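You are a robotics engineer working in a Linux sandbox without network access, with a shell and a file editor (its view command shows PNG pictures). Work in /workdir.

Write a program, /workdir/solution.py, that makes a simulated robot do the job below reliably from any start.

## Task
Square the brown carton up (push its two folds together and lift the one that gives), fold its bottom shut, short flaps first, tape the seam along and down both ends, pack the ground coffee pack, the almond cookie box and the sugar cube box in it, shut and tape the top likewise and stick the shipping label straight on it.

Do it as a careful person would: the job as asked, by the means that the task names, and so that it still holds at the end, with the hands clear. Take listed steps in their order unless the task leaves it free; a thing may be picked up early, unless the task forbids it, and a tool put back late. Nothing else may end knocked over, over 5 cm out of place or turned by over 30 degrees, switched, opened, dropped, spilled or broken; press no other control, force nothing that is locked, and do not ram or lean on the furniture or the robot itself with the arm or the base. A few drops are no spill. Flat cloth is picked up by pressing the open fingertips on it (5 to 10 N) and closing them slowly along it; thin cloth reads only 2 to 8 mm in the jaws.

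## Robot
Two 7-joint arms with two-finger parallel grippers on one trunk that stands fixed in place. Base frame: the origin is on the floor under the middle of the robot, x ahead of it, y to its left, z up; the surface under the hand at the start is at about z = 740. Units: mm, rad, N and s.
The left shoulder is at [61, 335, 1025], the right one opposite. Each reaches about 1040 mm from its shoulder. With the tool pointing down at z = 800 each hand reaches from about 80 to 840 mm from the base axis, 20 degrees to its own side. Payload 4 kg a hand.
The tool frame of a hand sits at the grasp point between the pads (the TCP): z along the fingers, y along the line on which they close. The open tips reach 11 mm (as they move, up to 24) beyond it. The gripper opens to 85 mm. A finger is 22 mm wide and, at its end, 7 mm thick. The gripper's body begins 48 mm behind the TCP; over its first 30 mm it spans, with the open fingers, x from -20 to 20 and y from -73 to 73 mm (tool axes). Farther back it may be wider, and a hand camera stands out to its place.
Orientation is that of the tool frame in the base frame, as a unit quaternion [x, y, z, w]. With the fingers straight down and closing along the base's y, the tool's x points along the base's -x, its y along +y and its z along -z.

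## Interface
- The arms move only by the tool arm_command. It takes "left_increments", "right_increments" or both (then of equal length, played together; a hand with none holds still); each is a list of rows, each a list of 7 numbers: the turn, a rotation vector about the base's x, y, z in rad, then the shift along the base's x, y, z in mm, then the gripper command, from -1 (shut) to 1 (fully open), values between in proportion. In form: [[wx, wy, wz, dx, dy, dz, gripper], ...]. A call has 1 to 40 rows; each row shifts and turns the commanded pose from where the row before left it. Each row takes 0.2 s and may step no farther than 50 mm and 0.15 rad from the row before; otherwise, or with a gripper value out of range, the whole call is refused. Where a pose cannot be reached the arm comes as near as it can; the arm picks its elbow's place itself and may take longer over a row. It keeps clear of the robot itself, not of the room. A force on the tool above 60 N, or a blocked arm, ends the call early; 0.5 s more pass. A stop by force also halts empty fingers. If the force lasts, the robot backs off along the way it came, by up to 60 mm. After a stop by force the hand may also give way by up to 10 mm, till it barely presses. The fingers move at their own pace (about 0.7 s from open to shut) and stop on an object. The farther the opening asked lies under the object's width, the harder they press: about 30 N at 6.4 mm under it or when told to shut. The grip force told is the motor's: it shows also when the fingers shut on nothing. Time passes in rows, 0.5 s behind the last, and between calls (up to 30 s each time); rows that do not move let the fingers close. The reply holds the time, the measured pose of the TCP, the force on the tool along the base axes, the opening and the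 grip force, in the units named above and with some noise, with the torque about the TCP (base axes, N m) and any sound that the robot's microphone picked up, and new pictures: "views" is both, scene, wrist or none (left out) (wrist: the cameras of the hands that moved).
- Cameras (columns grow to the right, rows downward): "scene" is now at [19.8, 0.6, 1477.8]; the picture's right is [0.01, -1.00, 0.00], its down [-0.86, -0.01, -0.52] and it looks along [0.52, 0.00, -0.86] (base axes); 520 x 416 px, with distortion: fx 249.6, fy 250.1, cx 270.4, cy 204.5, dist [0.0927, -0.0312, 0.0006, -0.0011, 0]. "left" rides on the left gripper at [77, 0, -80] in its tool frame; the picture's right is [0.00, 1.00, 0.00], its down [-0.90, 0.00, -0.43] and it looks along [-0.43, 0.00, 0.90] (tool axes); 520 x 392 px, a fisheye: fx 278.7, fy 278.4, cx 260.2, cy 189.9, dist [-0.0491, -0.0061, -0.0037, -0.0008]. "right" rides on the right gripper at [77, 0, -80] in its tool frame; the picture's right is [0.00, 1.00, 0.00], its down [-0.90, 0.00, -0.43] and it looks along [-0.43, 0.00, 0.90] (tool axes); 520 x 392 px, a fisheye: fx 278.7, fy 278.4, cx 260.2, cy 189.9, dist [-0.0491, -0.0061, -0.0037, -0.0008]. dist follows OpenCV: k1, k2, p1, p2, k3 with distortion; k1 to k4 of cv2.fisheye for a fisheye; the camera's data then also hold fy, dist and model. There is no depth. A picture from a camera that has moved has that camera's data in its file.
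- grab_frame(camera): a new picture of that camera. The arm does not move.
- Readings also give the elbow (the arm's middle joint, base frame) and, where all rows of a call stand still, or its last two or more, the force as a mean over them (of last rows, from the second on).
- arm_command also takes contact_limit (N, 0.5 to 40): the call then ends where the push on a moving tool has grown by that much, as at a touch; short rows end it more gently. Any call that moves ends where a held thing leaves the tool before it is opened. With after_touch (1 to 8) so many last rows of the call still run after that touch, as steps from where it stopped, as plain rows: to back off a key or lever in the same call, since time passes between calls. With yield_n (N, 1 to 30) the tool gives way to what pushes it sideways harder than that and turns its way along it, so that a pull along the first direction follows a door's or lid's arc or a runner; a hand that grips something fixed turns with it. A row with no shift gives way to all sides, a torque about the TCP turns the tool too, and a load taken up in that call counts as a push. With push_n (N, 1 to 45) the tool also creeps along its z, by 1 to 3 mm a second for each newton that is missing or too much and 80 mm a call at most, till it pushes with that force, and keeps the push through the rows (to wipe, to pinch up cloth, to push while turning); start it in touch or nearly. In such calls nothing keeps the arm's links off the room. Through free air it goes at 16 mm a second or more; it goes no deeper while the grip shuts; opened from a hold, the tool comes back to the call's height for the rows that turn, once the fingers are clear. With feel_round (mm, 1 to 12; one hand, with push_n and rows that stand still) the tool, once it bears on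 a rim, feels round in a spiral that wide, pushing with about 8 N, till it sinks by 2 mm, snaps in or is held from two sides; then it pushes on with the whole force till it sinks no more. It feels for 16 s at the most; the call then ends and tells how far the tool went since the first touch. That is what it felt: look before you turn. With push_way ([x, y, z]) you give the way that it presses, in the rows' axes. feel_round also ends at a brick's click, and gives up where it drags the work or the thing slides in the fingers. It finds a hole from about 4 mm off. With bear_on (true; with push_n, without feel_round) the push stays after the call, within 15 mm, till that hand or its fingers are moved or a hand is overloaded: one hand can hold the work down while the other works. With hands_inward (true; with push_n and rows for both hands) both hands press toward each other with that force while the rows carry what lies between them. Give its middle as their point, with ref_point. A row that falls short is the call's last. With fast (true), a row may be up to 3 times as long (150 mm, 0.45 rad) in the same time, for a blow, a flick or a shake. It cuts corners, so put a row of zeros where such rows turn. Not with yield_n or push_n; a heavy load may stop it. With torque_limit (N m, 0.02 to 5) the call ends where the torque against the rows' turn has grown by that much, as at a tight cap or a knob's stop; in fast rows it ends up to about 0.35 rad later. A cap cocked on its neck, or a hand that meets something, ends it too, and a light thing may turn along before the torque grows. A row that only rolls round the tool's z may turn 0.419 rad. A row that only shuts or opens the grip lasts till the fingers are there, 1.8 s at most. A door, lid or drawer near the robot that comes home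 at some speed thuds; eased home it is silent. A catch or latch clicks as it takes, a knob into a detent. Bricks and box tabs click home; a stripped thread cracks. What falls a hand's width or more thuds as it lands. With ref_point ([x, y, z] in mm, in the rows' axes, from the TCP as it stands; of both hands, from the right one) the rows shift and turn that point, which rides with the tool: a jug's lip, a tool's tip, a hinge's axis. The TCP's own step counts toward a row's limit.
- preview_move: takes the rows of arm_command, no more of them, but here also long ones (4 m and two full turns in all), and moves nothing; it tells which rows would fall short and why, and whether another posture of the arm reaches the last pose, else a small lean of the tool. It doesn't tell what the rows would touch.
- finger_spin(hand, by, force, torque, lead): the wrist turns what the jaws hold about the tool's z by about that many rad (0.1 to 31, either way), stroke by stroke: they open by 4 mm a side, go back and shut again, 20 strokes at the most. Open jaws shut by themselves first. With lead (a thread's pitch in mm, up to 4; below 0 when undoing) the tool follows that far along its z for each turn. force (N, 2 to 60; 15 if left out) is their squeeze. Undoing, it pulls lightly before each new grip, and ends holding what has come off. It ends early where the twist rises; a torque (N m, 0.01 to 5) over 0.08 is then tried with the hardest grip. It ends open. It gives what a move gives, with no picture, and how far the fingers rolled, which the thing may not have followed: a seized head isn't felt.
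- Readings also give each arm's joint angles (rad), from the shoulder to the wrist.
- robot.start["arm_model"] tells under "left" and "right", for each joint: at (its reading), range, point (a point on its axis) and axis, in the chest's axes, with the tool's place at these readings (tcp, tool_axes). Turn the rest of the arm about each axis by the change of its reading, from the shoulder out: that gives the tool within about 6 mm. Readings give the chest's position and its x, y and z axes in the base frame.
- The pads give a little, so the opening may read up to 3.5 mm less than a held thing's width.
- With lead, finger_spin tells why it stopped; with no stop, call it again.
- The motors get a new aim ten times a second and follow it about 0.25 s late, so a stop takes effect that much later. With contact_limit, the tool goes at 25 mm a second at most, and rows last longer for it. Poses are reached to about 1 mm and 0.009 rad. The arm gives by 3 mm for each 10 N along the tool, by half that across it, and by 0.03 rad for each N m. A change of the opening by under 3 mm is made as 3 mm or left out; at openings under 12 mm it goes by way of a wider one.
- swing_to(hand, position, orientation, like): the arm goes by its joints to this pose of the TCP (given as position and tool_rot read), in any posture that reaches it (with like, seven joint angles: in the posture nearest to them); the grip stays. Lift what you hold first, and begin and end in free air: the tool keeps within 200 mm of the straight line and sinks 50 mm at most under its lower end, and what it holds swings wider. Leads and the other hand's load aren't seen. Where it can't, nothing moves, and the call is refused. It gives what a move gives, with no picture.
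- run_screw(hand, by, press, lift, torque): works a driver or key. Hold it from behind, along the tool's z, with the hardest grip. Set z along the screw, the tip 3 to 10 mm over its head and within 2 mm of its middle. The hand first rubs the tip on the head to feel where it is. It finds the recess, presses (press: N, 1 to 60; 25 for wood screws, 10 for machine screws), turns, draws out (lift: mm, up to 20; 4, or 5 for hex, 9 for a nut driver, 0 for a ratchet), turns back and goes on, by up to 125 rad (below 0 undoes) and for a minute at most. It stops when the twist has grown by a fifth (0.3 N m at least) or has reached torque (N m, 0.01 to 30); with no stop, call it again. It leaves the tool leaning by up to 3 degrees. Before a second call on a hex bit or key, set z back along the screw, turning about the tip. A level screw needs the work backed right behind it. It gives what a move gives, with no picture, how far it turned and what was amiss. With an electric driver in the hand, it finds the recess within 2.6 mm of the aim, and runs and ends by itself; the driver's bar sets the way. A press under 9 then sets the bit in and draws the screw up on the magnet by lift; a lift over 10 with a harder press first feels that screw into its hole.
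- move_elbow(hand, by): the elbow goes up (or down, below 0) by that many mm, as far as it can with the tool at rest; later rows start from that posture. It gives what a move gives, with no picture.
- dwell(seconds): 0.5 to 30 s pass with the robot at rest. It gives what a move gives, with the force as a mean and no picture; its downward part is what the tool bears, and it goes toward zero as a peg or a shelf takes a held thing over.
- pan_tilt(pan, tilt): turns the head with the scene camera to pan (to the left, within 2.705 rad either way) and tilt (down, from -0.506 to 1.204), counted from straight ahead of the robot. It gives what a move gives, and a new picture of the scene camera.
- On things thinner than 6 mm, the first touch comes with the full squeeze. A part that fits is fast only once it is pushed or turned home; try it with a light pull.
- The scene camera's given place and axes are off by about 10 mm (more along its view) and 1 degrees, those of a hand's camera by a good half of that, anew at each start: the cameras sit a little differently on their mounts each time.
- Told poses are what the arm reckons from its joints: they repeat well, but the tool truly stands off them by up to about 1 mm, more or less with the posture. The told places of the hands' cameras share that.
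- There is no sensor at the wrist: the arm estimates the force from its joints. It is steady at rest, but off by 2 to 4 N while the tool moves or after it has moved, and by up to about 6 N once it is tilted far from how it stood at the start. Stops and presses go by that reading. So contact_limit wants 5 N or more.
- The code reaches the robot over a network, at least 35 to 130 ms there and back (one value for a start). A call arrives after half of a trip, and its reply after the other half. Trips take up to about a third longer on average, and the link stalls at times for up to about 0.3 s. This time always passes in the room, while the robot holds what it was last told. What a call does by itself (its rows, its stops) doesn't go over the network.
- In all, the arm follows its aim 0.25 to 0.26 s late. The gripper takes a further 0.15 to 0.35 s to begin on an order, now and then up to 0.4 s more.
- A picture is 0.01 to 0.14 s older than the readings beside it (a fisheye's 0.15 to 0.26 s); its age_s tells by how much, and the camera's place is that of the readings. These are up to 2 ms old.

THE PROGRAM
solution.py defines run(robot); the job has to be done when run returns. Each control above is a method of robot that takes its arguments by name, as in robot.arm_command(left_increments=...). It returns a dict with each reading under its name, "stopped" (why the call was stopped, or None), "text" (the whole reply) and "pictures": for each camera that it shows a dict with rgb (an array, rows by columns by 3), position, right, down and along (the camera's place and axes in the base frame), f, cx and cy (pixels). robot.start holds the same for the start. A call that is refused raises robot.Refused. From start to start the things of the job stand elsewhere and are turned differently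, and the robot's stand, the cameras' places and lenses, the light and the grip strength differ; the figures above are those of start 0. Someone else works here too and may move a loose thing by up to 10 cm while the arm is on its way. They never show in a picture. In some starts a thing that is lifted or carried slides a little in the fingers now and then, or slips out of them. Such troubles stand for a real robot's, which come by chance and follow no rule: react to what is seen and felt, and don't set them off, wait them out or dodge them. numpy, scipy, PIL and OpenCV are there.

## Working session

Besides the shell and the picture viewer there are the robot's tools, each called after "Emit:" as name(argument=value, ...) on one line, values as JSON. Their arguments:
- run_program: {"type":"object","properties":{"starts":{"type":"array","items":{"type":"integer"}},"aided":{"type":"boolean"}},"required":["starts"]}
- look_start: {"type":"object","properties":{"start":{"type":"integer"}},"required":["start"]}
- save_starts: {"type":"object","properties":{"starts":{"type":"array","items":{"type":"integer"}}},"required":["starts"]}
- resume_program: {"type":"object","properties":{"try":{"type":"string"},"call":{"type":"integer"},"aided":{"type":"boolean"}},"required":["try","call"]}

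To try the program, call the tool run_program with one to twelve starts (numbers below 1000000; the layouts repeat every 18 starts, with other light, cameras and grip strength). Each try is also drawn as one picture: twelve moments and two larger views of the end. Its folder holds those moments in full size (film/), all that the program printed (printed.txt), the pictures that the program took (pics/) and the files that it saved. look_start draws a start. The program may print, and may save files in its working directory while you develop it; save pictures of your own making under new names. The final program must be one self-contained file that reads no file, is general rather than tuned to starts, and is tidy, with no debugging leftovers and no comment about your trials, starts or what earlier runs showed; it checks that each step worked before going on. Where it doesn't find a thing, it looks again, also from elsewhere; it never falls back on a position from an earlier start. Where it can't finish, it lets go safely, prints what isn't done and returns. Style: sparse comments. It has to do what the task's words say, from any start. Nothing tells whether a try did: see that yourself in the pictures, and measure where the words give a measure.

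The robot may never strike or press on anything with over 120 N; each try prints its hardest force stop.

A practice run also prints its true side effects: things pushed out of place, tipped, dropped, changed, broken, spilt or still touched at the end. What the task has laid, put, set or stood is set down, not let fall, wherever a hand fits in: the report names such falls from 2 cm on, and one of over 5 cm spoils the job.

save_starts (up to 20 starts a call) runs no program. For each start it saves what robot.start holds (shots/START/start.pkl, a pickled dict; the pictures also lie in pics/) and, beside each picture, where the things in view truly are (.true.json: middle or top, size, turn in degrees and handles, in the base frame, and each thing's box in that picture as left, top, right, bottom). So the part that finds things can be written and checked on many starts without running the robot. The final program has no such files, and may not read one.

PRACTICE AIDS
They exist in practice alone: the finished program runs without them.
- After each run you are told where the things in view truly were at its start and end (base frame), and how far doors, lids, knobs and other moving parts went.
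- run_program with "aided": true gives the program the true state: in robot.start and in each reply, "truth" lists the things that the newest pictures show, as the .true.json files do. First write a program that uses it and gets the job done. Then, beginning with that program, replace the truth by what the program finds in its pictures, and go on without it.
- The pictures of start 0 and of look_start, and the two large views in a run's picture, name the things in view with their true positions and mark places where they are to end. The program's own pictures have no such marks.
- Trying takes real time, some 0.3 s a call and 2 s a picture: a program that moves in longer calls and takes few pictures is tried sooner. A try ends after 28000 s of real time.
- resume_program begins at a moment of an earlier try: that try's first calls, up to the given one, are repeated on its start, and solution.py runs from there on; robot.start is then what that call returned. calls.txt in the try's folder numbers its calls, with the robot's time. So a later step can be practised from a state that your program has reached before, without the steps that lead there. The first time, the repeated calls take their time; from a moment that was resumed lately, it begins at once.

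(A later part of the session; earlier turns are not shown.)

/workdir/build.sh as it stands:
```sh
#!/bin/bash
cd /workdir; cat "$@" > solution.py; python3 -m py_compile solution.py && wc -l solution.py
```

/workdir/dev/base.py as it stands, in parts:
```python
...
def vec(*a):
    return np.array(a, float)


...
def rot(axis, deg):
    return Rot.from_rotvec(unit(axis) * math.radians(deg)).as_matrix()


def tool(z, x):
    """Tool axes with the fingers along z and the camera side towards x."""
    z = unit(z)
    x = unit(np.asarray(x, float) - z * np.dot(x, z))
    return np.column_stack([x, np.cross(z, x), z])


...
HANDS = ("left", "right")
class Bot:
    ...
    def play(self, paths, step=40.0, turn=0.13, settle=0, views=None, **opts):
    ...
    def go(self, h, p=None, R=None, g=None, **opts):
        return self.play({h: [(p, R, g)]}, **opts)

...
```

Emit:
run_program(starts=[14], aided=true)

```text
start 14: the program ran to its end; ended at 56 s after 36 calls; force stops 0; side effects: none; picture: runs/004_start14/film.png
truly, at the start (base frame, mm): brown carton middle [429.0, -135.0, 742.0], turned -72.0 degrees; ground coffee pack middle [381.0, 84.0, 760.0], turned 1.0 degrees; brown carton inside top [387.0, -149.0, 813.0], turned -72.0 degrees; almond cookie box middle [442.0, 238.0, 759.0], turned -100.0 degrees; sugar cube box middle [512.0, 117.0, 755.0], turned 173.0 degrees; shipping label middle [668.0, 101.0, 815.0], turned -93.0 degrees; brown carton back wall middle [473.0, -268.0, 751.0], turned to 178.0 degrees (shut 90.0, open 0.0); brown carton back top flap middle [555.0, -241.0, 751.0], turned to 0.0 degrees (shut 90.0, open 0.0); brown carton back bottom flap middle [391.0, -295.0, 751.0], turned to 0.0 degrees (shut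 90.0, open 0.0); label feeder middle [698.0, 99.0, 777.0], turned -93.0 degrees; brown carton front top flap middle [511.0, -108.0, 742.0], turned to 0.0 degrees (shut 90.0, open 0.0); brown carton left wall middle [420.0, -107.0, 748.0], turned to 2.0 degrees (shut 90.0, open 0.0); brown carton left top flap middle [498.0, -81.0, 748.0], turned to 0.0 degrees (shut 90.0, open 0.0); brown carton front bottom flap middle [347.0, -163.0, 742.0], turned to 0.0 degrees (shut 90.0, open 0.0); brown carton left bottom flap middle [341.0, -133.0, 748.0], turned to 0.0 degrees (shut 90.0, open 0.0); red tape gun middle [515.0, -456.0, 769.0], turned 1.0 degrees
truly, at the end (base frame, mm): brown carton middle [429.0, -132.0, 742.0], turned -72.0 degrees; ground coffee pack middle [381.0, 84.0, 760.0], turned 1.0 degrees; brown carton inside top [386.0, -146.0, 813.0], turned -72.0 degrees; almond cookie box middle [442.0, 238.0, 759.0], turned -100.0 degrees; sugar cube box middle [512.0, 117.0, 755.0], turned 173.0 degrees; shipping label middle [668.0, 101.0, 815.0], turned -93.0 degrees; brown carton left wall middle [420.0, -104.0, 748.0], turned to 2.0 degrees (shut 90.0, open 0.0); brown carton left bottom flap middle [341.0, -129.0, 748.0], turned to 0.0 degrees (shut 90.0, open 0.0); brown carton left top flap middle [498.0, -78.0, 748.0], turned to 0.0 degrees (shut 90.0, open 0.0); brown carton front bottom flap middle [347.0, -159.0, 742.0], turned to 0.0 degrees (shut 90.0, open 0.0); brown carton front top flap middle [511.0, -106.0, 742.0], turned to 0.0 degrees (shut 90.0, open 0.0); red tape gun middle [515.0, -459.0, 769.0], turned 0.0 degrees; brown carton back wall middle [472.0, -266.0, 751.0], turned to 178.0 degrees (shut 90.0, open 0.0); brown carton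 back top flap middle [554.0, -239.0, 751.0], turned to 0.0 degrees (shut 90.0, open 0.0); brown carton back bottom flap middle [390.0, -292.0, 751.0], turned to 0.0 degrees (shut 90.0, open 0.0); label feeder middle [698.0, 99.0, 777.0], turned -93.0 degrees
truly, parts that move: brown carton back wall turns from 90 (shut) to 0 (open) degrees: 178 at the start, 178 to 178 on the way, 178 at the end; brown carton back top flap turns from 90 (shut) to 0 (open) degrees: 0 at the start, 0 to 0 on the way, 0 at the end; brown carton back bottom flap turns from 90 (shut) to 0 (open) degrees: 0 at the start, 0 to 0 on the way, 0 at the end; brown carton front top flap turns from 90 (shut) to 0 (open) degrees: 0 at the start, 0 to 0 on the way, 0 at the end; brown carton left wall turns from 90 (shut) to 0 (open) degrees: 2 at the start, 2 to 2 on the way, 2 at the end; brown carton left top flap turns from 90 (shut) to 0 (open) degrees: 0 at the start, 0 to 0 on the way, 0 at the end; brown carton front bottom flap turns from 90 (shut) to 0 (open) degrees: 0 at the start, 0 to 0 on the way, 0 at the end; brown carton left bottom flap turns from 90 (shut) to 0 (open) degrees: 0 at the start, 0 to 0 on the way, 0 at the end
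.4  2.4 -2.2] w0
   T  c=[429.0, -135.0, 742.0] yaw=-72.0 tilt=0 bb=0 bw=178 fb=0 ft=0 lb=0 lt=0 lw=2 rb=-0 rw=2
right in t=16.8 | l [394 -25 767] F[0.2 0.2 1.7] w0 | r [ 501 -357  776] F[-0.4 -0.4  1.5] w0
 t=18.2 | l [393 -25 766] F[0.1 0.2 1.7] w0 | r [ 502 -357  776] F[ 0.  -0.4  1.9] w0
   T  c=[429.0, -132.0, 742.0] yaw=-72.0 tilt=0 bb=0 bt=0 bw=178 fb=0 lb=0 lt=0 lw=2 rb=-0
a=5 t=20.1 | l [394 -25 766] F[ 0.9 -1.5  0.2] w0 | r [ 500 -353  787] F[ 0.3  0.6 -0.9] w0
   T  c=[429.0, -132.0, 742.0] yaw=-72.0 tilt=0 bb=0 bt=0 bw=178 fb=0 lb=0 lt=0 lw=2 rb=-0
a=10 t=22.0 | l [394 -25 766] F[ 1.  -1.6  0.1] w0 | r [ 500 -352  801] F[-0.3  1.  -1.5] w0
   T  c=[429.0, -132.0, 742.0] yaw=-72.0 tilt=0 bb=0 bt=0 bw=178 fb=0 lb=0 lt=0 lw=2 rb=-0
a=15 t=24.0 | l [394 -25 766] F[ 1.  -1.6  0.1] w0 | r [ 499 -349  812] F[ 0.3  0.6 -1.3] w0
   T  c=[429.0, -132.0, 742.0] yaw=-72.0 tilt=0 bb=0 bt=0 bw=178 fb=0 lb=0 lt=0 lw=2 rb=-0
a=20 t=25.9 | l [394 -25 766] F[ 1.  -1.6  0.1] w0 | r [ 498 -345  824] F[1.4 1.4 0.1] w0
   T  c=[429.0, -132.0, 742.0] yaw=-72.0 tilt=0 bb=0 bt=0 bw=178 fb=0 lb=0 lt=0 lw=2 rb=-0
a=30 t=28.2 | l [394 -25 766] F[ 1.  -1.6  0.1] w0 | r [ 495 -336  846] F[-0.5  1.2 -0.7] w0
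   T  c=[429.0, -132.0, 742.0] yaw=-72.0 tilt=0 bb=0 bt=0 bw=178 fb=0 lb=0 lt=0 lw=2 rb=-0
a=40 t=30.6 | l [394 -25 766] F[ 1.  -1.6  0.1] w0 | r [ 490 -323  866] F[ 1.2  1.1 -0.6] w0
   T  c=[429.0, -132.0, 742.0] yaw=-72.0 tilt=0 bb=0 bt=0 bw=178 fb=0 lb=0 lt=0 lw=2 rb=-0
a=50 t=33.1 | l [394 -25 766] F[ 1.  -1.5  0. ] w0 | r [ 485 -306  883] F[ 0.8  0.5 -0.3] w0
   T  c=[429.0, -132.0, 742.0] yaw=-72.0 tilt=0 bb=0 bt=0 bw=178 fb=0 lb=0 lt=0 lw=2 rb=-0
a=60 t=35.4 | l [394 -25 766] F[ 0.9 -1.6  0.1] w0 | r [ 479 -287  898] F[ 0.   0.4 -1.1] w0
   T  c=[429.0, -132.0, 742.0] yaw=-72.0 tilt=0 bb=0 bt=0 bw=178 fb=0 lb=0 lt=0 lw=2 rb=-0
a=70 t=37.7 | l [394 -25 766] F[ 0.9 -1.6  0.1] w0 | r [ 473 -266  907] F[0.1 0.3 0.6] w0
   T  c=[429.0, -132.0, 742.0] yaw=-72.0 tilt=0 bb=0 bt=0 bw=178 fb=0 lb=0 lt=0 lw=2 rb=-0
released t=41.4 | l [394 -25 766] F[ 0.8 -1.5  0.1] w0 | r [ 490 -323  907] F[-0.2  2.1  0.3] w0
   T  c=[429.0, -132.0, 742.0] yaw=-72.0 tilt=0 bb=0 bt=0 bw=178 fb=0 lb=0 lt=0 lw=2 rb=-0
released t=45.4 | l [394 -25 766] F[ 0.9 -1.4  0.1] w0 | r [ 503 -361  957] F[ 0.2  1.5 -0.8] w0
   T  c=[429.0, -132.0, 742.0] yaw=-72.0 tilt=0 bb=0 bt=0 bw=178 fb=0 lb=0 lt=0 lw=2 rb=-0
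   T  c=[429.0, -132.0, 742.0] yaw=-72.0 tilt=0 bb=0 bt=0 bw=178 fb=0 lb=0 lt=0 lw=2 rb=-0
```

```bash
cd /workdir; cat $(ls -d runs/* | tail -1)/printed.txt
```

```text
above t=4.0 | l [391 -16 786] F[0.9 0.7 0.1] w0 | r [ 509 -380  787] F[ 0.4  1.7 -0.1] w0
touch left t=6.7 STOP:stopped in row 10 (left hand): the force on the tool changed by as much as was asked; the commanded pose now lies on the row's line, as far along as the tool got | l [391 -16 764] F[0.1 0.  1.5] w0 | r [ 509 -380  787] F[0.4 1.7 0.4] w0
up t=8.1 | l [391 -16 766] F[0.8 0.8 0.7] w0 | r [ 509 -380  787] F[0.4 1.7 0.4] w0
touch right t=10.1 STOP:stopped in row 7 (right hand): the force on the tool changed by as much as was asked; the commanded pose now lies on the row's line, as far along as the tool got | l [391 -16 766] F[0.5 0.8 0.8] w0 | r [ 509 -380  773] F[0.2 2.4 0.4] w0
up t=11.6 | l [391 -16 766] F[0.6 0.8 0.8] w0 | r [ 509 -380  775] F[ 0.3  2.5 -2.1] w0
   T  c=[429.0, -135.0, 742.0] yaw=-72.0 tilt=0 bb=0 bt=0 bw=178 ft=0 lb=0 lt=0 lw=2 rb=-0 rw=2
left in t=13.5 | l [394 -25 766] F[-0.1 -0.   0.8] w0 | r [ 509 -380  775] F[ 0.4  2.4 -2.2] w0
   T  c=[429.0, -135.0, 742.0] yaw=-72.0 tilt=0 bb=0 bw=178 fb=0 ft=0 lb=0 lt=0 lw=2 rb=-0 rw=2
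right in t=16.8 | l [394 -25 767] F[0.2 0.2 1.7] w0 | r [ 501 -357  776] F[-0.4 -0.4  1.5] w0
 t=18.2 | l [393 -25 766] F[0.1 0.2 1.7] w0 | r [ 502 -357  776] F[ 0.  -0.4  1.9] w0
   T  c=[429.0, -132.0, 742.0] yaw=-72.0 tilt=0 bb=0 bt=0 bw=178 fb=0 lb=0 lt=0 lw=2 rb=-0
a=5 t=20.1 | l [394 -25 766] F[ 0.9 -1.5  0.2] w0 | r [ 500 -353  787] F[ 0.3  0.6 -0.9] w0
   T  c=[429.0, -132.0, 742.0] yaw=-72.0 tilt=0 bb=0 bt=0 bw=178 fb=0 lb=0 lt=0 lw=2 rb=-0
a=10 t=22.0 | l [394 -25 766] F[ 1.  -1.6  0.1] w0 | r [ 500 -352  801] F[-0.3  1.  -1.5] w0
   T  c=[429.0, -132.0, 742.0] yaw=-72.0 tilt=0 bb=0 bt=0 bw=178 fb=0 lb=0 lt=0 lw=2 rb=-0
a=15 t=24.0 | l [394 -25 766] F[ 1.  -1.6  0.1] w0 | r [ 499 -349  812] F[ 0.3  0.6 -1.3] w0
   T  c=[429.0, -132.0, 742.0] yaw=-72.0 tilt=0 bb=0 bt=0 bw=178 fb=0 lb=0 lt=0 lw=2 rb=-0
a=20 t=25.9 | l [394 -25 766] F[ 1.  -1.6  0.1] w0 | r [ 498 -345  824] F[1.4 1.4 0.1] w0
   T  c=[429.0, -132.0, 742.0] yaw=-72.0 tilt=0 bb=0 bt=0 bw=178 fb=0 lb=0 lt=0 lw=2 rb=-0
a=30 t=28.2 | l [394 -25 766] F[ 1.  -1.6  0.1] w0 | r [ 495 -336  846] F[-0.5  1.2 -0.7] w0
   T  c=[429.0, -132.0, 742.0] yaw=-72.0 tilt=0 bb=0 bt=0 bw=178 fb=0 lb=0 lt=0 lw=2 rb=-0
a=40 t=30.6 | l [394 -25 766] F[ 1.  -1.6  0.1] w0 | r [ 490 -323  866] F[ 1.2  1.1 -0.6] w0
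   T  c=[429.0, -132.0, 742.0] yaw=-72.0 tilt=0 bb=0 bt=0 bw=178 fb=0 lb=0 lt=0 lw=2 rb=-0
a=50 t=33.1 | l [394 -25 766] F[ 1.  -1.5  0. ] w0 | r [ 485 -306  883] F[ 0.8  0.5 -0.3] w0
   T  c=[429.0, -132.0, 742.0] yaw=-72.0 tilt=0 bb=0 bt=0 bw=178 fb=0 lb=0 lt=0 lw=2 rb=-0
a=60 t=35.4 | l [394 -25 766] F[ 0.9 -1.6  0.1] w0 | r [ 479 -287  898] F[ 0.   0.4 -1.1] w0
   T  c=[429.0, -132.0, 742.0] yaw=-72.0 tilt=0 bb=0 bt=0 bw=178 fb=0 lb=0 lt=0 lw=2 rb=-0
a=70 t=37.7 | l [394 -25 766] F[ 0.9 -1.6  0.1] w0 | r [ 473 -266  907] F[0.1 0.3 0.6] w0
   T  c=[429.0, -132.0, 742.0] yaw=-72.0 tilt=0 bb=0 bt=0 bw=178 fb=0 lb=0 lt=0 lw=2 rb=-0
released t=41.4 | l [394 -25 766] F[ 0.8 -1.5  0.1] w0 | r [ 490 -323  907] F[-0.2  2.1  0.3] w0
   T  c=[429.0, -132.0, 742.0] yaw=-72.0 tilt=0 bb=0 bt=0 bw=178 fb=0 lb=0 lt=0 lw=2 rb=-0
released t=45.4 | l [394 -25 766] F[ 0.9 -1.4  0.1] w0 | r [ 503 -361  957] F[ 0.2  1.5 -0.8] w0
   T  c=[429.0, -132.0, 742.0] yaw=-72.0 tilt=0 bb=0 bt=0 bw=178 fb=0 lb=0 lt=0 lw=2 rb=-0
   T  c=[429.0, -132.0, 742.0] yaw=-72.0 tilt=0 bb=0 bt=0 bw=178 fb=0 lb=0 lt=0 lw=2 rb=-0
```

```bash
cd /workdir; cat > dev/dbg.py <<'EOF'


LOG = open("log.txt", "w")


def log(*a):
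    print(*a, file=LOG, flush=True)


def show(b, tag=""):
    r = b.last
    s = "%s t=%.1f" % (tag, r["t"]) + (" STOP:%s" % r["stopped"][:70] if r.get("stopped") else "")
    s += "".join(" %s=%s" % (k, v) for k, v in r.items() if "sound" in k or "heard" in k)
    for h in HANDS:
        s += " |%s %s F%s w%.0f" % (h[0], ",".join("%.0f" % x for x in b.p[h]), ",".join("%.1f" % x for x in r.get(h + "_mean force", b.force[h])), b.width[h])
    log(s)


def truth(r):
    return {t["name"].replace("brown carton ", ""): t for t in r.get("truth", [])}


def tline(T, tag=""):
    c = T.get("brown carton")
    s = "   T %s " % tag + ("c=%s yaw=%s tilt=%s " % (",".join("%.0f" % x for x in c["centre"]), c["yaw"], c["tilt"]) if c else "")
    s += " ".join("%s=%.0f" % ("".join(w[0] for w in n.split()[:2]), t["now"]) for n, t in sorted(T.items()) if "now" in t)
    log(s)
    return T


def peek(b, tag="", cam="scene"):
    return tline(truth(b.robot.grab_frame(camera=cam)), tag)
EOF
cat > dev/e1.py <<'EOF'


def run(robot):
    b = Bot(robot)
    T = truth(robot.start)
    c = vec(*T["brown carton"]["centre"]); c[2] = 740
    u = rot(Z, T["brown carton"]["yaw"])[:, 0]
    hh = np.cross(Z, u)
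    RR = tool(-Z, -hh)
    pl, pr = c - u * 40 + Z * 40, c + u * 170 + Z * 40
    b.play({"left": [(pl + Z * 100, RR, 0), (pl,)], "right": [(pr + Z * 100, RR, 0), (pr,)]}, settle=2)
    b.play({"left": [(pl - Z * 10,)], "right": [(pr - Z * 10,)]}, step=5, settle=3); show(b, "press")
    d = -u * 35
    b.play({"left": [(pl - Z * 10 + d,)], "right": [(pr - Z * 10 + d,)]}, step=10, settle=3); show(b, "slid")
    T = peek(b)
    b.play({h: [(b.p[h] + Z * 50,)] for h in HANDS})
    c = vec(*T["brown carton"]["centre"]); c[2] = 740
    RL = rot(hh, 20) @ tool(-Z, -hh)
    if RL[:, 2] @ u < 0:
        RL = rot(hh, -20) @ tool(-Z, -hh)
    pl = c - u * 122 + Z * 26
    pr = c + u * 256 + Z * 26
    b.play({"left": [(pl + Z * 50, RL, 0), (pl,)], "right": [(pr + Z * 50, RR, 0), (pr,)]}, settle=3)
    show(b, "down")
    b.go("left", b.p["left"] + u * 7, step=3, settle=3); show(b, "left in")
    b.go("right", b.p["right"] - u * 25, step=2, contact_limit=12); show(b, "right in")
    b.go("right", settle=3); show(b)
    peek(b)
    p0 = b.p["right"].copy()
    for a in (5, 10, 20, 35, 50, 70):
        r = math.radians(a)
        p = p0 + u * (140 * (math.cos(r) - 1) - 4) + Z * 140 * math.sin(r)
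        b.go("right", p, step=5, settle=3); show(b, "a=%d" % a)
        peek(b)
    b.go("right", b.p["right"] + u * 60, step=5, settle=3); show(b, "released")
    peek(b)
    robot.dwell(seconds=5)
    peek(b)
EOF
./build.sh dev/base.py dev/dbg.py dev/e1.py
```

```text
176 solution.py
```

Emit:
run_program(starts=[14,4], aided=true)

```text
start 14: the program ran to its end; ended at 41 s after 26 calls; force stops 0; side effects: coffee carton left is still touched; picture: runs/005_start14/film.png
truly, at the start (base frame, mm): brown carton middle [429.0, -135.0, 742.0], turned -72.0 degrees; ground coffee pack middle [381.0, 84.0, 760.0], turned 1.0 degrees; brown carton inside top [387.0, -149.0, 813.0], turned -72.0 degrees; almond cookie box middle [442.0, 238.0, 759.0], turned -100.0 degrees; sugar cube box middle [512.0, 117.0, 755.0], turned 173.0 degrees; shipping label middle [668.0, 101.0, 815.0], turned -93.0 degrees; brown carton back wall middle [473.0, -268.0, 751.0], turned to 178.0 degrees (shut 90.0, open 0.0); brown carton back top flap middle [555.0, -241.0, 751.0], turned to 0.0 degrees (shut 90.0, open 0.0); brown carton back bottom flap middle [391.0, -295.0, 751.0], turned to 0.0 degrees (shut 90.0, open 0.0); label feeder middle [698.0, 99.0, 777.0], turned -93.0 degrees; brown carton front top flap middle [511.0, -108.0, 742.0], turned to 0.0 degrees (shut 90.0, open 0.0); brown carton left wall middle [420.0, -107.0, 748.0], turned to 2.0 degrees (shut 90.0, open 0.0); brown carton left top flap middle [498.0, -81.0, 748.0], turned to 0.0 degrees (shut 90.0, open 0.0); brown carton front bottom flap middle [347.0, -163.0, 742.0], turned to 0.0 degrees (shut 90.0, open 0.0); brown carton left bottom flap middle [341.0, -133.0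, 748.0], turned to 0.0 degrees (shut 90.0, open 0.0); red tape gun middle [515.0, -456.0, 769.0], turned 1.0 degrees
truly, at the end (base frame, mm): brown carton middle [413.0, -73.0, 742.0], turned -71.0 degrees; ground coffee pack middle [379.0, 90.0, 760.0], turned 1.0 degrees; brown carton inside top [371.0, -87.0, 813.0], turned -71.0 degrees; almond cookie box middle [442.0, 238.0, 759.0], turned -100.0 degrees; sugar cube box middle [512.0, 117.0, 755.0], turned 173.0 degrees; shipping label middle [668.0, 101.0, 815.0], turned -93.0 degrees; brown carton left wall middle [403.0, -44.0, 748.0], turned to 2.0 degrees (shut 90.0, open 0.0); brown carton left top flap middle [480.0, -17.0, 748.0], turned to 0.0 degrees (shut 90.0, open 0.0); brown carton left bottom flap middle [325.0, -72.0, 748.0], turned to 0.0 degrees (shut 90.0, open 0.0); brown carton front top flap middle [494.0, -44.0, 742.0], turned to 0.0 degrees (shut 90.0, open 0.0); brown carton front bottom flap middle [331.0, -101.0, 742.0], turned to 0.0 degrees (shut 90.0, open 0.0); red tape gun middle [515.0, -456.0, 769.0], turned 1.0 degrees; brown carton right wall middle [469.0, -233.0, 744.0], turned to 2.0 degrees (shut 90.0, open 0.0); brown carton back wall middle [459.0, -205.0, 751.0], turned to 178.0 degrees (shut 90.0, open 0.0); brown carton right bottom flap middle [392.0, -260.0, 744.0], turned to 0.2 degrees (shut 90.0, open 0.0); brown carton back top flap middle [541.0, -176.0, 750.0], turned to 0.2 degrees (shut 90.0, open 0.0)
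truly, parts that move: brown carton back wall turns from 90 (shut) to 0 (open) degrees: 178 at the start, 178 to 178 on the way, 178 at the end; brown carton back top flap turns from 90 (shut) to 0 (open) degrees: 0 at the start, 0 to 0.4 on the way, 0.2 at the end; brown carton back bottom flap turns from 90 (shut) to 0 (open) degrees: 0 at the start, 0 to 0.4 on the way, 0.2 at the end; brown carton front top flap turns from 90 (shut) to 0 (open) degrees: 0 at the start, 0 to 0.1 on the way, 0 at the end; brown carton left wall turns from 90 (shut) to 0 (open) degrees: 2 at the start, 2 to 2.1 on the way, 2 at the end; brown carton left top flap turns from 90 (shut) to 0 (open) degrees: 0 at the start, 0 to 0 on the way, 0 at the end; brown carton front bottom flap turns from 90 (shut) to 0 (open) degrees: 0 at the start, 0 to 0.1 on the way, 0 at the end; brown carton left bottom flap turns from 90 (shut) to 0 (open) degrees: 0 at the start, 0 to 0 on the way, 0 at the end

start 4: the program ran to its end; ended at 40 s after 26 calls; force stops 0; side effects: none; picture: runs/005_start4/film.png
truly, at the start (base frame, mm): brown carton middle [401.0, -117.0, 742.0], turned -80.0 degrees; ground coffee pack middle [268.0, 71.0, 760.0], turned 168.0 degrees; brown carton inside top [357.0, -125.0, 813.0], turned -80.0 degrees; almond cookie box middle [273.0, 234.0, 759.0], turned 123.0 degrees; sugar cube box middle [446.0, 121.0, 755.0], turned -172.0 degrees; shipping label middle [545.0, 132.0, 815.0], turned -78.0 degrees; label feeder middle [575.0, 138.0, 777.0], turned -78.0 degrees; red napkin middle [553.0, 371.0, 748.0], its own corners [[522.0, 498.0, 741.0], [591.0, 316.0, 754.0], [569.0, 418.0, 755.0], [680.0, 365.0, 749.0]], 36% lying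 open; brown carton back wall middle [426.0, -255.0, 751.0], turned to 178.0 degrees (shut 90.0, open 0.0); brown carton left wall middle [396.0, -87.0, 748.0], turned to 2.0 degrees (shut 90.0, open 0.0); brown carton left top flap middle [477.0, -73.0, 748.0], turned to 0.0 degrees (shut 90.0, open 0.0); brown carton back top flap middle [511.0, -239.0, 751.0], turned to 0.0 degrees (shut 90.0, open 0.0); brown carton front top flap middle [486.0, -102.0, 742.0], turned to 0.0 degrees (shut 90.0, open 0.0); brown carton left bottom flap middle [315.0, -102.0, 748.0], turned to 0.0 degrees (shut 90.0, open 0.0); brown carton back bottom flap middle [341.0, -270.0, 751.0], turned to 0.0 degrees (shut 90.0, open 0.0); brown carton front bottom flap middle [316.0, -132.0, 742.0], turned to 0.0 degrees (shut 90.0, open 0.0)
truly, at the end (base frame, mm): brown carton middle [398.0, -63.0, 742.0], turned -76.0 degrees; ground coffee pack middle [266.0, 75.0, 760.0], turned 170.0 degrees; brown carton inside top [355.0, -73.0, 813.0], turned -76.0 degrees; almond cookie box middle [273.0, 234.0, 759.0], turned 123.0 degrees; sugar cube box middle [446.0, 121.0, 755.0], turned -172.0 degrees; shipping label middle [545.0, 132.0, 815.0], turned -78.0 degrees; brown carton left wall middle [391.0, -34.0, 748.0], turned to 2.0 degrees (shut 90.0, open 0.0); brown carton left top flap middle [471.0, -14.0, 748.0], turned to 0.2 degrees (shut 90.0, open 0.0); brown carton left bottom flap middle [311.0, -53.0, 748.0], turned to 0.1 degrees (shut 90.0, open 0.0); brown carton front top flap middle [482.0, -43.0, 742.0], turned to 0.2 degrees (shut 90.0, open 0.0); brown carton front bottom flap middle [314.0, -83.0, 742.0], turned to 0.1 degrees (shut 90.0, open 0.0); red tape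 gun middle [461.0, -443.0, 769.0], turned 3.0 degrees; brown carton back wall middle [431.0, -199.0, 751.0], turned to 178.0 degrees (shut 90.0, open 0.0); brown carton right bottom flap middle [358.0, -248.0, 744.0], turned to 0.1 degrees (shut 90.0, open 0.0); label feeder middle [575.0, 138.0, 777.0], turned -78.0 degrees; brown carton back bottom flap middle [347.0, -219.0, 750.0], turned to 0.3 degrees (shut 90.0, open 0.0)
truly, parts that move: brown carton back wall turns from 90 (shut) to 0 (open) degrees: 178 at the start, 178 to 178 on the way, 178 at the end; brown carton left wall turns from 90 (shut) to 0 (open) degrees: 2 at the start, 2 to 2.1 on the way, 2 at the end; brown carton left top flap turns from 90 (shut) to 0 (open) degrees: 0 at the start, 0 to 0.2 on the way, 0.2 at the end; brown carton back top flap turns from 90 (shut) to 0 (open) degrees: 0 at the start, 0 to 0.4 on the way, 0.4 at the end; brown carton front top flap turns from 90 (shut) to 0 (open) degrees: 0 at the start, 0 to 0.2 on the way, 0.2 at the end; brown carton left bottom flap turns from 90 (shut) to 0 (open) degrees: 0 at the start, 0 to 0.1 on the way, 0.1 at the end; brown carton back bottom flap turns from 90 (shut) to 0 (open) degrees: 0 at the start, 0 to 0.3 on the way, 0.3 at the end; brown carton front bottom flap turns from 90 (shut) to 0 (open) degrees: 0 at the start, 0 to 0.1 on the way, 0.1 at the end
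```

```bash
cd /workdir; for d in $(ls -d runs/* | tail -2); do echo $d; ls $d; cat $d/log.txt; done
```

```text
runs/005_start14
calls.txt
film
film.png
log.txt
pics
printed.txt
solution.py
press t=5.2 |l 417,-97,774 F-2.1,3.9,7.0 w0 |r 482,-297,775 F-2.7,-0.3,11.4 w0
slid t=7.2 |l 408,-68,774 F0.3,-2.7,10.4 w0 |r 475,-267,775 F2.9,-7.2,19.4 w0
   T  c=421,-107,742 yaw=-71.0 tilt=0 bb=0 bt=0 bw=178 fb=0 ft=0 lb=0 lt=0 lw=2
down t=10.6 |l 383,10,767 F0.4,-0.4,0.3 w0 |r 499,-350,766 F0.3,2.8,-1.0 w0
left in t=12.4 |l 385,3,767 F-0.1,0.0,1.5 w0 |r 499,-350,766 F0.2,2.9,-0.6 w0
right in t=15.4 STOP:stopped in row 12 (right hand): the force on the tool changed by as mu |l 384,7,767 F0.7,1.3,1.9 w0 |r 495,-339,767 F-0.4,0.6,0.5 w0
 t=16.8 |l 384,8,767 F0.3,1.2,2.1 w0 |r 496,-339,766 F-0.4,-0.6,1.6 w0
   T  c=418,-99,742 yaw=-72.0 tilt=0 bb=0 bt=0 bw=178 fb=0 ft=0 lb=0 lt=0 lw=2
a=5 t=18.7 |l 384,10,767 F-0.4,4.4,2.4 w0 |r 495,-336,777 F1.7,-3.4,-1.3 w0
   T  c=417,-97,745 yaw=-72.0 tilt=2 bb=0 bt=0 bw=178 fb=0 ft=0 lb=0 lt=0 lw=2
a=10 t=20.6 |l 383,10,766 F-0.9,6.0,2.9 w0 |r 494,-334,791 F1.6,-5.1,-0.8 w0
   T  c=417,-96,749 yaw=-72.0 tilt=4 bb=0 bt=0 bw=178 fb=0 ft=0 lb=0 lt=0 lw=2
a=20 t=22.9 |l 383,12,767 F-1.8,8.5,3.8 w0 |r 493,-329,814 F3.6,-8.9,0.7 w0
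   T  c=416,-94,756 yaw=-72.0 tilt=8 bb=0 bt=0 bw=178 fb=0 ft=0 lb=0 lt=0 lw=2
a=35 t=25.8 |l 382,16,767 F-4.3,13.1,8.1 w0 |r 488,-317,849 F7.3,-17.7,4.6 w0
   T  c=414,-87,766 yaw=-72.0 tilt=14 bb=0 bt=0 bw=178 fb=0 ft=0 lb=0 lt=0 lw=2
a=50 t=28.7 |l 380,24,767 F-8.8,26.0,12.0 w0 |r 485,-299,877 F10.2,-34.1,12.2 w0
   T  c=412,-76,774 yaw=-72.0 tilt=19 bb=0 bt=0 bw=178 fb=0 ft=0 lb=0 lt=0 lw=2
a=70 t=31.5 STOP:stopped in row 11 (right hand): the arm was blocked (hand on something |l 380,24,770 F-0.7,-0.2,5.4 w0 |r 494,-283,896 F-1.1,0.4,-1.0 w0
   T  c=413,-73,742 yaw=-71.0 tilt=0 bb=0 bt=0 bw=178 fb=0 ft=0 lb=0 lt=0 lw=2
released t=35.2 |l 380,25,770 F-1.6,0.2,5.7 w0 |r 512,-340,896 F-0.5,2.0,-0.9 w0
   T  c=413,-73,742 yaw=-71.0 tilt=0 bb=0 bt=0 bw=178 fb=0 ft=0 lb=0 lt=0 lw=2
   T  c=413,-73,742 yaw=-71.0 tilt=0 bb=0 bt=0 bw=178 fb=0 ft=0 lb=0 lt=0 lw=2
runs/005_start4
calls.txt
film
film.png
log.txt
pics
printed.txt
solution.py
press t=5.0 |l 394,-77,774 F-0.7,2.0,7.0 w0 |r 431,-284,776 F-2.3,-0.2,13.6 w0
slid t=6.9 |l 388,-48,773 F0.7,-3.4,10.5 w0 |r 428,-254,776 F1.0,-9.0,24.7 w0
   T  c=396,-88,742 yaw=-79.0 tilt=0 bb=0 bt=0 bw=178 fb=0 ft=0 lb=0 lt=0 lw=2
down t=10.2 |l 375,32,766 F0.6,-0.7,-0.2 w0 |r 441,-339,765 F0.6,-0.6,-0.3 w0
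left in t=11.9 |l 376,26,766 F0.8,0.5,0.1 w0 |r 441,-339,765 F0.4,-0.6,0.4 w0
right in t=14.9 STOP:stopped in row 12 (right hand): the force on the tool changed by as mu |l 375,32,766 F-0.1,1.7,0.4 w0 |r 440,-327,767 F0.4,-1.9,0.6 w0
 t=16.3 |l 376,32,766 F0.3,1.6,0.7 w0 |r 440,-327,766 F0.4,-1.8,1.7 w0
   T  c=394,-79,742 yaw=-79.0 tilt=0 bb=0 bt=0 bw=178 fb=0 ft=0 lb=0 lt=0 lw=2
a=5 t=18.2 |l 375,33,766 F0.3,4.5,1.8 w0 |r 438,-325,778 F0.6,-5.0,-0.8 w0
   T  c=393,-77,745 yaw=-80.0 tilt=2 bb=0 bt=0 bw=178 fb=0 ft=0 lb=0 lt=0 lw=2
a=10 t=20.0 |l 375,34,766 F0.1,5.7,2.2 w0 |r 438,-323,791 F1.6,-6.1,-0.5 w0
   T  c=393,-76,749 yaw=-79.0 tilt=4 bb=0 bt=0 bw=178 fb=0 ft=0 lb=0 lt=0 lw=2
a=20 t=22.3 |l 375,36,766 F-0.6,8.5,1.9 w0 |r 438,-317,815 F2.2,-11.0,1.3 w0
   T  c=393,-73,756 yaw=-79.0 tilt=8 bb=0 bt=0 bw=178 fb=0 ft=0 lb=0 lt=0 lw=2
a=35 t=25.2 |l 374,41,766 F-2.6,15.3,6.0 w0 |r 436,-304,849 F4.4,-19.5,6.0 w0
   T  c=392,-66,766 yaw=-79.0 tilt=14 bb=0 bt=0 bw=178 fb=0 ft=0 lb=0 lt=0 lw=2
a=50 t=28.1 |l 373,51,765 F-5.2,28.1,10.6 w0 |r 433,-284,877 F7.8,-37.3,13.2 w0
   T  c=390,-53,774 yaw=-79.0 tilt=19 bb=0 bt=0 bw=178 fb=0 ft=0 lb=0 lt=0 lw=2
a=70 t=31.1 STOP:stopped in row 12 (right hand): the arm was blocked (hand on something |l 372,57,765 F0.3,2.9,0.3 w0 |r 446,-267,899 F0.1,-3.7,0.3 w0
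   T  c=394,-46,780 yaw=-76.0 tilt=23 bb=0 bt=0 bw=178 fb=0 ft=0 lb=0 lt=0 lw=2
released t=34.7 |l 372,56,765 F0.8,1.2,1.6 w0 |r 457,-324,898 F-0.2,0.7,0.6 w0
   T  c=398,-63,742 yaw=-76.0 tilt=0 bb=0 bt=0 bw=178 fb=0 ft=0 lb=0 lt=0 lw=2
   T  c=398,-63,742 yaw=-76.0 tilt=0 bb=0 bt=0 bw=178 fb=0 ft=0 lb=0 lt=0 lw=2
```

```bash
cd /workdir; cat > dev/e1.py <<'EOF'


def run(robot):
    b = Bot(robot)
    T = truth(robot.start)
    c = vec(*T["brown carton"]["centre"]); c[2] = 740
    u = rot(Z, T["brown carton"]["yaw"])[:, 0]
    hh = np.cross(Z, u)
    RL = tool(-Z, u)
    RR = tool(-Z, u)
    b.play({"left": [(None, RL, 0)], "right": [(None, tool(-Z, -u), 0), (None, tool(-Z, hh)), (None, RR)]}, turn=0.4)
    pl, pr = c - u * 40 + Z * 45, c + u * 170 + Z * 45
    b.play({"left": [(pl + Z * 100,), (pl,)], "right": [(pr + Z * 100,), (pr,)]}, settle=1)
    b.play({"left": [(pl - Z * 14,)], "right": [(pr - Z * 12,)]}, step=5, settle=1); show(b, "press")
    d = -u * 30 + hh * 20
    b.play({"left": [(pl - Z * 14 + d,)], "right": [(pr - Z * 12 + d,)]}, step=10, settle=3); show(b, "slid")
    T = peek(b)
    b.play({h: [(b.p[h] + Z * 50, None, 50)] for h in HANDS})
    c = vec(*T["brown carton"]["centre"]); c[2] = 740
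    u = rot(Z, T["brown carton"]["yaw"])[:, 0]
    hh = np.cross(Z, u)
    RL = RR = tool(-Z, u)
    pl = c - u * 118 + Z * 23
    pr = c + u * 258 + Z * 23
    b.play({"left": [(pl + Z * 50, RL), (pl,)], "right": [(pr + Z * 50, RR), (pr,)]}, settle=3)
    show(b, "down")
    b.go("right", b.p["right"] - u * 7, step=3, settle=1); show(b, "right in")
    b.go("left", b.p["left"] + u * 25, step=2, contact_limit=12); show(b, "left in")
    b.go("left", settle=3); show(b)
    peek(b)
    p0 = b.p["left"].copy()
    for a in (4, 8, 14, 22, 32, 45):
        r = math.radians(a)
        p = p0 + u * (200 * (1 - math.cos(r)) + 5) + Z * 200 * math.sin(r)
        b.go("left", p, step=5, settle=3); show(b, "a=%d" % a)
        peek(b)
EOF
./build.sh dev/base.py dev/dbg.py dev/e1.py
```

```text
174 solution.py
```

Emit:
run_program(starts=[4], aided=true)

```text
start 4: the program ran to its end; ended at 39 s after 23 calls; force stops 0; side effects: coffee carton is still touched; coffee carton back is still touched; coffee carton left is still touched; picture: runs/006_start4/film.png
truly, at the start (base frame, mm): brown carton middle [401.0, -117.0, 742.0], turned -80.0 degrees; ground coffee pack middle [268.0, 71.0, 760.0], turned 168.0 degrees; brown carton inside top [357.0, -125.0, 813.0], turned -80.0 degrees; almond cookie box middle [273.0, 234.0, 759.0], turned 123.0 degrees; sugar cube box middle [446.0, 121.0, 755.0], turned -172.0 degrees; shipping label middle [545.0, 132.0, 815.0], turned -78.0 degrees; label feeder middle [575.0, 138.0, 777.0], turned -78.0 degrees; red napkin middle [553.0, 371.0, 748.0], its own corners [[522.0, 498.0, 741.0], [591.0, 316.0, 754.0], [569.0, 418.0, 755.0], [680.0, 365.0, 749.0]], 36% lying open; brown carton back wall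 middle [426.0, -255.0, 751.0], turned to 178.0 degrees (shut 90.0, open 0.0); brown carton left wall middle [396.0, -87.0, 748.0], turned to 2.0 degrees (shut 90.0, open 0.0); brown carton left top flap middle [477.0, -73.0, 748.0], turned to 0.0 degrees (shut 90.0, open 0.0); brown carton back top flap middle [511.0, -239.0, 751.0], turned to 0.0 degrees (shut 90.0, open 0.0); brown carton front top flap middle [486.0, -102.0, 742.0], turned to 0.0 degrees (shut 90.0, open 0.0); brown carton left bottom flap middle [315.0, -102.0, 748.0], turned to 0.0 degrees (shut 90.0, open 0.0); brown carton back bottom flap middle [341.0, -270.0, 751.0], turned to 0.0 degrees (shut 90.0, open 0.0); brown carton front bottom flap middle [316.0, -132.0, 742.0], turned to 0.0 degrees (shut 90.0, open 0.0)
truly, at the end (base frame, mm): brown carton middle [424.0, -128.0, 812.0], turned -80.0 degrees; ground coffee pack middle [268.0, 71.0, 760.0], turned 168.0 degrees; brown carton inside top [389.0, -185.0, 863.0], turned -80.0 degrees; almond cookie box middle [273.0, 234.0, 759.0], turned 123.0 degrees; sugar cube box middle [446.0, 121.0, 755.0], turned -172.0 degrees; shipping label middle [545.0, 132.0, 815.0], turned -78.0 degrees; brown carton left wall middle [424.0, -128.0, 888.0], turned to 46.7 degrees (shut 90.0, open 0.0); brown carton right wall middle [449.0, -269.0, 744.0], turned to 46.7 degrees (shut 90.0, open 0.0); red tape gun middle [461.0, -443.0, 769.0], turned 3.0 degrees; brown carton back wall middle [449.0, -268.0, 821.0], turned to 133.3 degrees (shut 90.0, open 0.0); brown carton left bottom flap middle [343.0, -142.0, 888.0], turned to 0.0 degrees (shut 90.0, open 0.0); brown carton right bottom flap middle [368.0, -283.0, 744.0], turned to 0.0 degrees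 (shut 90.0, open 0.0); brown carton left top flap middle [505.0, -113.0, 888.0], turned to 0.0 degrees (shut 90.0, open 0.0); brown carton right top flap middle [530.0, -254.0, 744.0], turned to 0.0 degrees (shut 90.0, open 0.0); brown carton back bottom flap middle [364.0, -284.0, 821.0], turned to 0.0 degrees (shut 90.0, open 0.0); brown carton back top flap middle [534.0, -253.0, 821.0], turned to 0.0 degrees (shut 90.0, open 0.0)
truly, parts that move: brown carton back wall turns from 90 (shut) to 0 (open) degrees: 178 at the start, 133.3 to 178 on the way, 133.3 at the end; brown carton left wall turns from 90 (shut) to 0 (open) degrees: 2 at the start, 2 to 46.7 on the way, 46.7 at the end; brown carton left top flap turns from 90 (shut) to 0 (open) degrees: 0 at the start, 0 to 0 on the way, 0 at the end; brown carton back top flap turns from 90 (shut) to 0 (open) degrees: 0 at the start, 0 to 0 on the way, 0 at the end; brown carton front top flap turns from 90 (shut) to 0 (open) degrees: 0 at the start, 0 to 0.1 on the way, 0.1 at the end; brown carton left bottom flap turns from 90 (shut) to 0 (open) degrees: 0 at the start, 0 to 0 on the way, 0 at the end; brown carton back bottom flap turns from 90 (shut) to 0 (open) degrees: 0 at the start, 0 to 0 on the way, 0 at the end; brown carton front bottom flap turns from 90 (shut) to 0 (open) degrees: 0 at the start, 0 to 0.1 on the way, 0.1 at the end
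```

```bash
cd /workdir; for d in $(ls -d runs/* | tail -1); do echo $d; cat $d/log.txt; tail -1 $d/calls.txt; done
```

```text
runs/006_start4
press t=10.7 |l 394,-77,774 F-0.5,1.2,6.5 w0 |r 430,-284,776 F-0.5,0.8,8.2 w0
slid t=12.7 |l 409,-49,773 F-2.4,-4.0,8.1 w0 |r 446,-255,776 F-1.7,-4.7,15.1 w0
   T  c=416,-90,742 yaw=-80.0 tilt=0 bb=0 bt=0 bw=178 fb=0 ft=0 lb=0 lt=0 lw=2
down t=16.6 |l 396,26,763 F-0.1,-0.8,-0.3 w50 |r 461,-345,763 F0.6,0.0,-0.1 w50
right in t=17.9 |l 396,26,763 F-0.5,-1.0,-0.1 w50 |r 460,-337,763 F-0.3,-0.1,-0.2 w50
left in t=20.9 STOP:stopped in row 12 (left hand): the force on the tool changed by as muc |l 398,14,763 F0.7,-1.0,-0.9 w50 |r 460,-343,764 F-0.4,-0.6,0.1 w50
 t=22.3 |l 398,14,763 F0.8,-0.9,-0.8 w50 |r 460,-343,764 F-0.5,-0.7,-0.1 w50
   T  c=418,-95,742 yaw=-80.0 tilt=0 bb=0 bt=0 bw=178 fb=0 ft=0 lb=0 lt=0 lw=2
a=4 t=24.1 |l 398,11,776 F-1.1,4.5,-1.5 w50 |r 461,-346,764 F0.5,-4.7,-0.4 w50
   T  c=418,-98,751 yaw=-80.0 tilt=2 bb=0 bt=0 bw=178 fb=0 ft=0 lb=0 lt=0 lw=2
a=8 t=26.0 |l 399,8,790 F-0.5,7.0,-0.0 w50 |r 461,-347,764 F0.8,-6.3,-0.6 w50
   T  c=419,-100,760 yaw=-80.0 tilt=5 bb=0 bt=0 bw=178 fb=0 ft=0 lb=0 lt=0 lw=2
a=14 t=28.2 |l 400,5,812 F-1.5,9.4,0.3 w50 |r 462,-348,764 F1.8,-8.6,-1.4 w50
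   T  c=420,-102,776 yaw=-80.0 tilt=8 bb=0 bt=0 bw=178 fb=0 ft=0 lb=0 lt=0 lw=2
a=22 t=30.7 |l 402,-3,838 F-1.8,15.4,1.7 w50 |r 462,-352,763 F2.0,-13.9,-2.9 w50
   T  c=421,-108,794 yaw=-80.0 tilt=13 bb=0 bt=0 bw=178 fb=0 ft=0 lb=0 lt=0 lw=2
a=32 t=33.6 |l 404,-23,870 F-0.9,12.6,5.6 w50 |r 462,-350,764 F1.8,-11.6,-2.1 w50
   T  c=422,-116,795 yaw=-80.0 tilt=32 bb=0 bt=0 bw=146 fb=0 ft=0 lb=0 lt=0 lw=34 rb=0
a=45 t=39.0 |l 409,-49,904 F-1.0,10.1,8.1 w50 |r 462,-351,764 F2.3,-12.5,-1.9 w50
   T  c=424,-128,812 yaw=-80.0 tilt=44 bb=0 bt=0 bw=133 fb=0 ft=0 lb=0 lt=0 lw=47 rb=0
23 39.1 s grab_frame
```

```bash
cd /workdir; cat > dev/e1.py <<'EOF'


def run(robot):
    b = Bot(robot)
    b.grip = {"left": 50, "right": 50}
    u = rot(Z, -80)[:, 0]
    hh = np.cross(Z, u)
    d = -u * 90
    b.play({h: [(b.p[h] + d,)] for h in HANDS}, step=10, settle=2); show(b, "slid")
    tip = b.p["right"] + b.R["right"] @ vec(-11, 0, 21)
    R = tool(-Z * math.cos(0.3) - u * math.sin(0.3), u)
    b.go("right", tip - R @ vec(-11, 0, 21) + Z * 6, R, turn=0.05, settle=2); show(b, "lean")
    peek(b)
    p0 = b.p["left"].copy()
    r = math.radians(47)
    p0 -= u * (200 * (1 - math.cos(r)) + 3) + Z * 200 * math.sin(r)
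    def arc(a):
        r = math.radians(a)
        return p0 + u * (200 * (1 - math.cos(r))) + Z * 200 * math.sin(r)
    for a in (60, 75, 90, 100):
        b.play({"left": [(arc(a - 7),), (arc(a),)]}, step=7, settle=3); show(b, "a=%d" % a)
        peek(b)
    for a in (90, 80, 70, 60, 50):
        b.play({"left": [(arc(a),)]}, step=7, settle=3); show(b, "a=%d" % a)
        peek(b)
    robot.dwell(seconds=5)
    peek(b)
EOF
./build.sh dev/base.py dev/dbg.py dev/e1.py
```

```text
165 solution.py
```

Emit:
resume_program(try="006_start4", call=23, aided=true)

```text
start 4: the program ran to its end; ended at 68 s after 23 calls; force stops 0; side effects: coffee carton is still touched; coffee carton right is still touched; coffee carton back is still touched; coffee carton left is still touched; picture: runs/007_start4/film.png
truly, at the start (base frame, mm): brown carton middle [401.0, -117.0, 742.0], turned -80.0 degrees; ground coffee pack middle [268.0, 71.0, 760.0], turned 168.0 degrees; brown carton inside top [357.0, -125.0, 813.0], turned -80.0 degrees; almond cookie box middle [273.0, 234.0, 759.0], turned 123.0 degrees; sugar cube box middle [446.0, 121.0, 755.0], turned -172.0 degrees; shipping label middle [545.0, 132.0, 815.0], turned -78.0 degrees; label feeder middle [575.0, 138.0, 777.0], turned -78.0 degrees; red napkin middle [553.0, 371.0, 748.0], its own corners [[522.0, 498.0, 741.0], [591.0, 316.0, 754.0], [569.0, 418.0, 755.0], [680.0, 365.0, 749.0]], 36% lying open; brown carton back wall middle [426.0, -255.0, 751.0], turned to 178.0 degrees (shut 90.0, open 0.0); brown carton left wall middle [396.0, -87.0, 748.0], turned to 2.0 degrees (shut 90.0, open 0.0); brown carton left top flap middle [477.0, -73.0, 748.0], turned to 0.0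 degrees (shut 90.0, open 0.0); brown carton back top flap middle [511.0, -239.0, 751.0], turned to 0.0 degrees (shut 90.0, open 0.0); brown carton front top flap middle [486.0, -102.0, 742.0], turned to 0.0 degrees (shut 90.0, open 0.0); brown carton left bottom flap middle [315.0, -102.0, 748.0], turned to 0.0 degrees (shut 90.0, open 0.0); brown carton back bottom flap middle [341.0, -270.0, 751.0], turned to 0.0 degrees (shut 90.0, open 0.0); brown carton front bottom flap middle [316.0, -132.0, 742.0], turned to 0.0 degrees (shut 90.0, open 0.0)
truly, at the end (base frame, mm): brown carton middle [410.0, -44.0, 812.0], turned -80.0 degrees; ground coffee pack middle [268.0, 71.0, 760.0], turned 168.0 degrees; brown carton inside top [375.0, -102.0, 863.0], turned -80.0 degrees; almond cookie box middle [273.0, 234.0, 759.0], turned 123.0 degrees; sugar cube box middle [446.0, 121.0, 755.0], turned -172.0 degrees; shipping label middle [545.0, 132.0, 815.0], turned -78.0 degrees; brown carton left wall middle [410.0, -44.0, 892.0], turned to 49.7 degrees (shut 90.0, open 0.0); brown carton right wall middle [435.0, -184.0, 747.0], turned to 49.7 degrees (shut 90.0, open 0.0); brown carton back wall middle [435.0, -184.0, 827.0], turned to 130.3 degrees (shut 90.0, open 0.0); brown carton left bottom flap middle [329.0, -59.0, 892.0], turned to 0.0 degrees (shut 90.0, open 0.0); brown carton left top flap middle [491.0, -29.0, 892.0], turned to 0.0 degrees (shut 90.0, open 0.0); brown carton right bottom flap middle [354.0, -199.0, 747.0], turned to 0.0 degrees (shut 90.0, open 0.0); brown carton right top flap middle [516.0, -169.0, 747.0], turned to 0.1 degrees (shut 90.0, open 0.0); brown carton back bottom flap middle [350.0, -199.0, 827.0], turned to 0.0 degrees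 (shut 90.0, open 0.0); brown carton back top flap middle [520.0, -169.0, 827.0], turned to 0.0 degrees (shut 90.0, open 0.0); brown carton front bottom flap middle [325.0, -59.0, 812.0], turned to 0.1 degrees (shut 90.0, open 0.0)
truly, parts that move: brown carton back wall turns from 90 (shut) to 0 (open) degrees: 178 at the start, 94.8 to 178 on the way, 130.3 at the end; brown carton left wall turns from 90 (shut) to 0 (open) degrees: 2 at the start, 2 to 85.2 on the way, 49.7 at the end; brown carton left top flap turns from 90 (shut) to 0 (open) degrees: 0 at the start, 0 to 0 on the way, 0 at the end; brown carton back top flap turns from 90 (shut) to 0 (open) degrees: 0 at the start, 0 to 0 on the way, 0 at the end; brown carton front top flap turns from 90 (shut) to 0 (open) degrees: 0 at the start, 0 to 0.1 on the way, 0.1 at the end; brown carton left bottom flap turns from 90 (shut) to 0 (open) degrees: 0 at the start, 0 to 0 on the way, 0 at the end; brown carton back bottom flap turns from 90 (shut) to 0 (open) degrees: 0 at the start, 0 to 0 on the way, 0 at the end; brown carton front bottom flap turns from 90 (shut) to 0 (open) degrees: 0 at the start, 0 to 0.1 on the way, 0.1 at the end
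```

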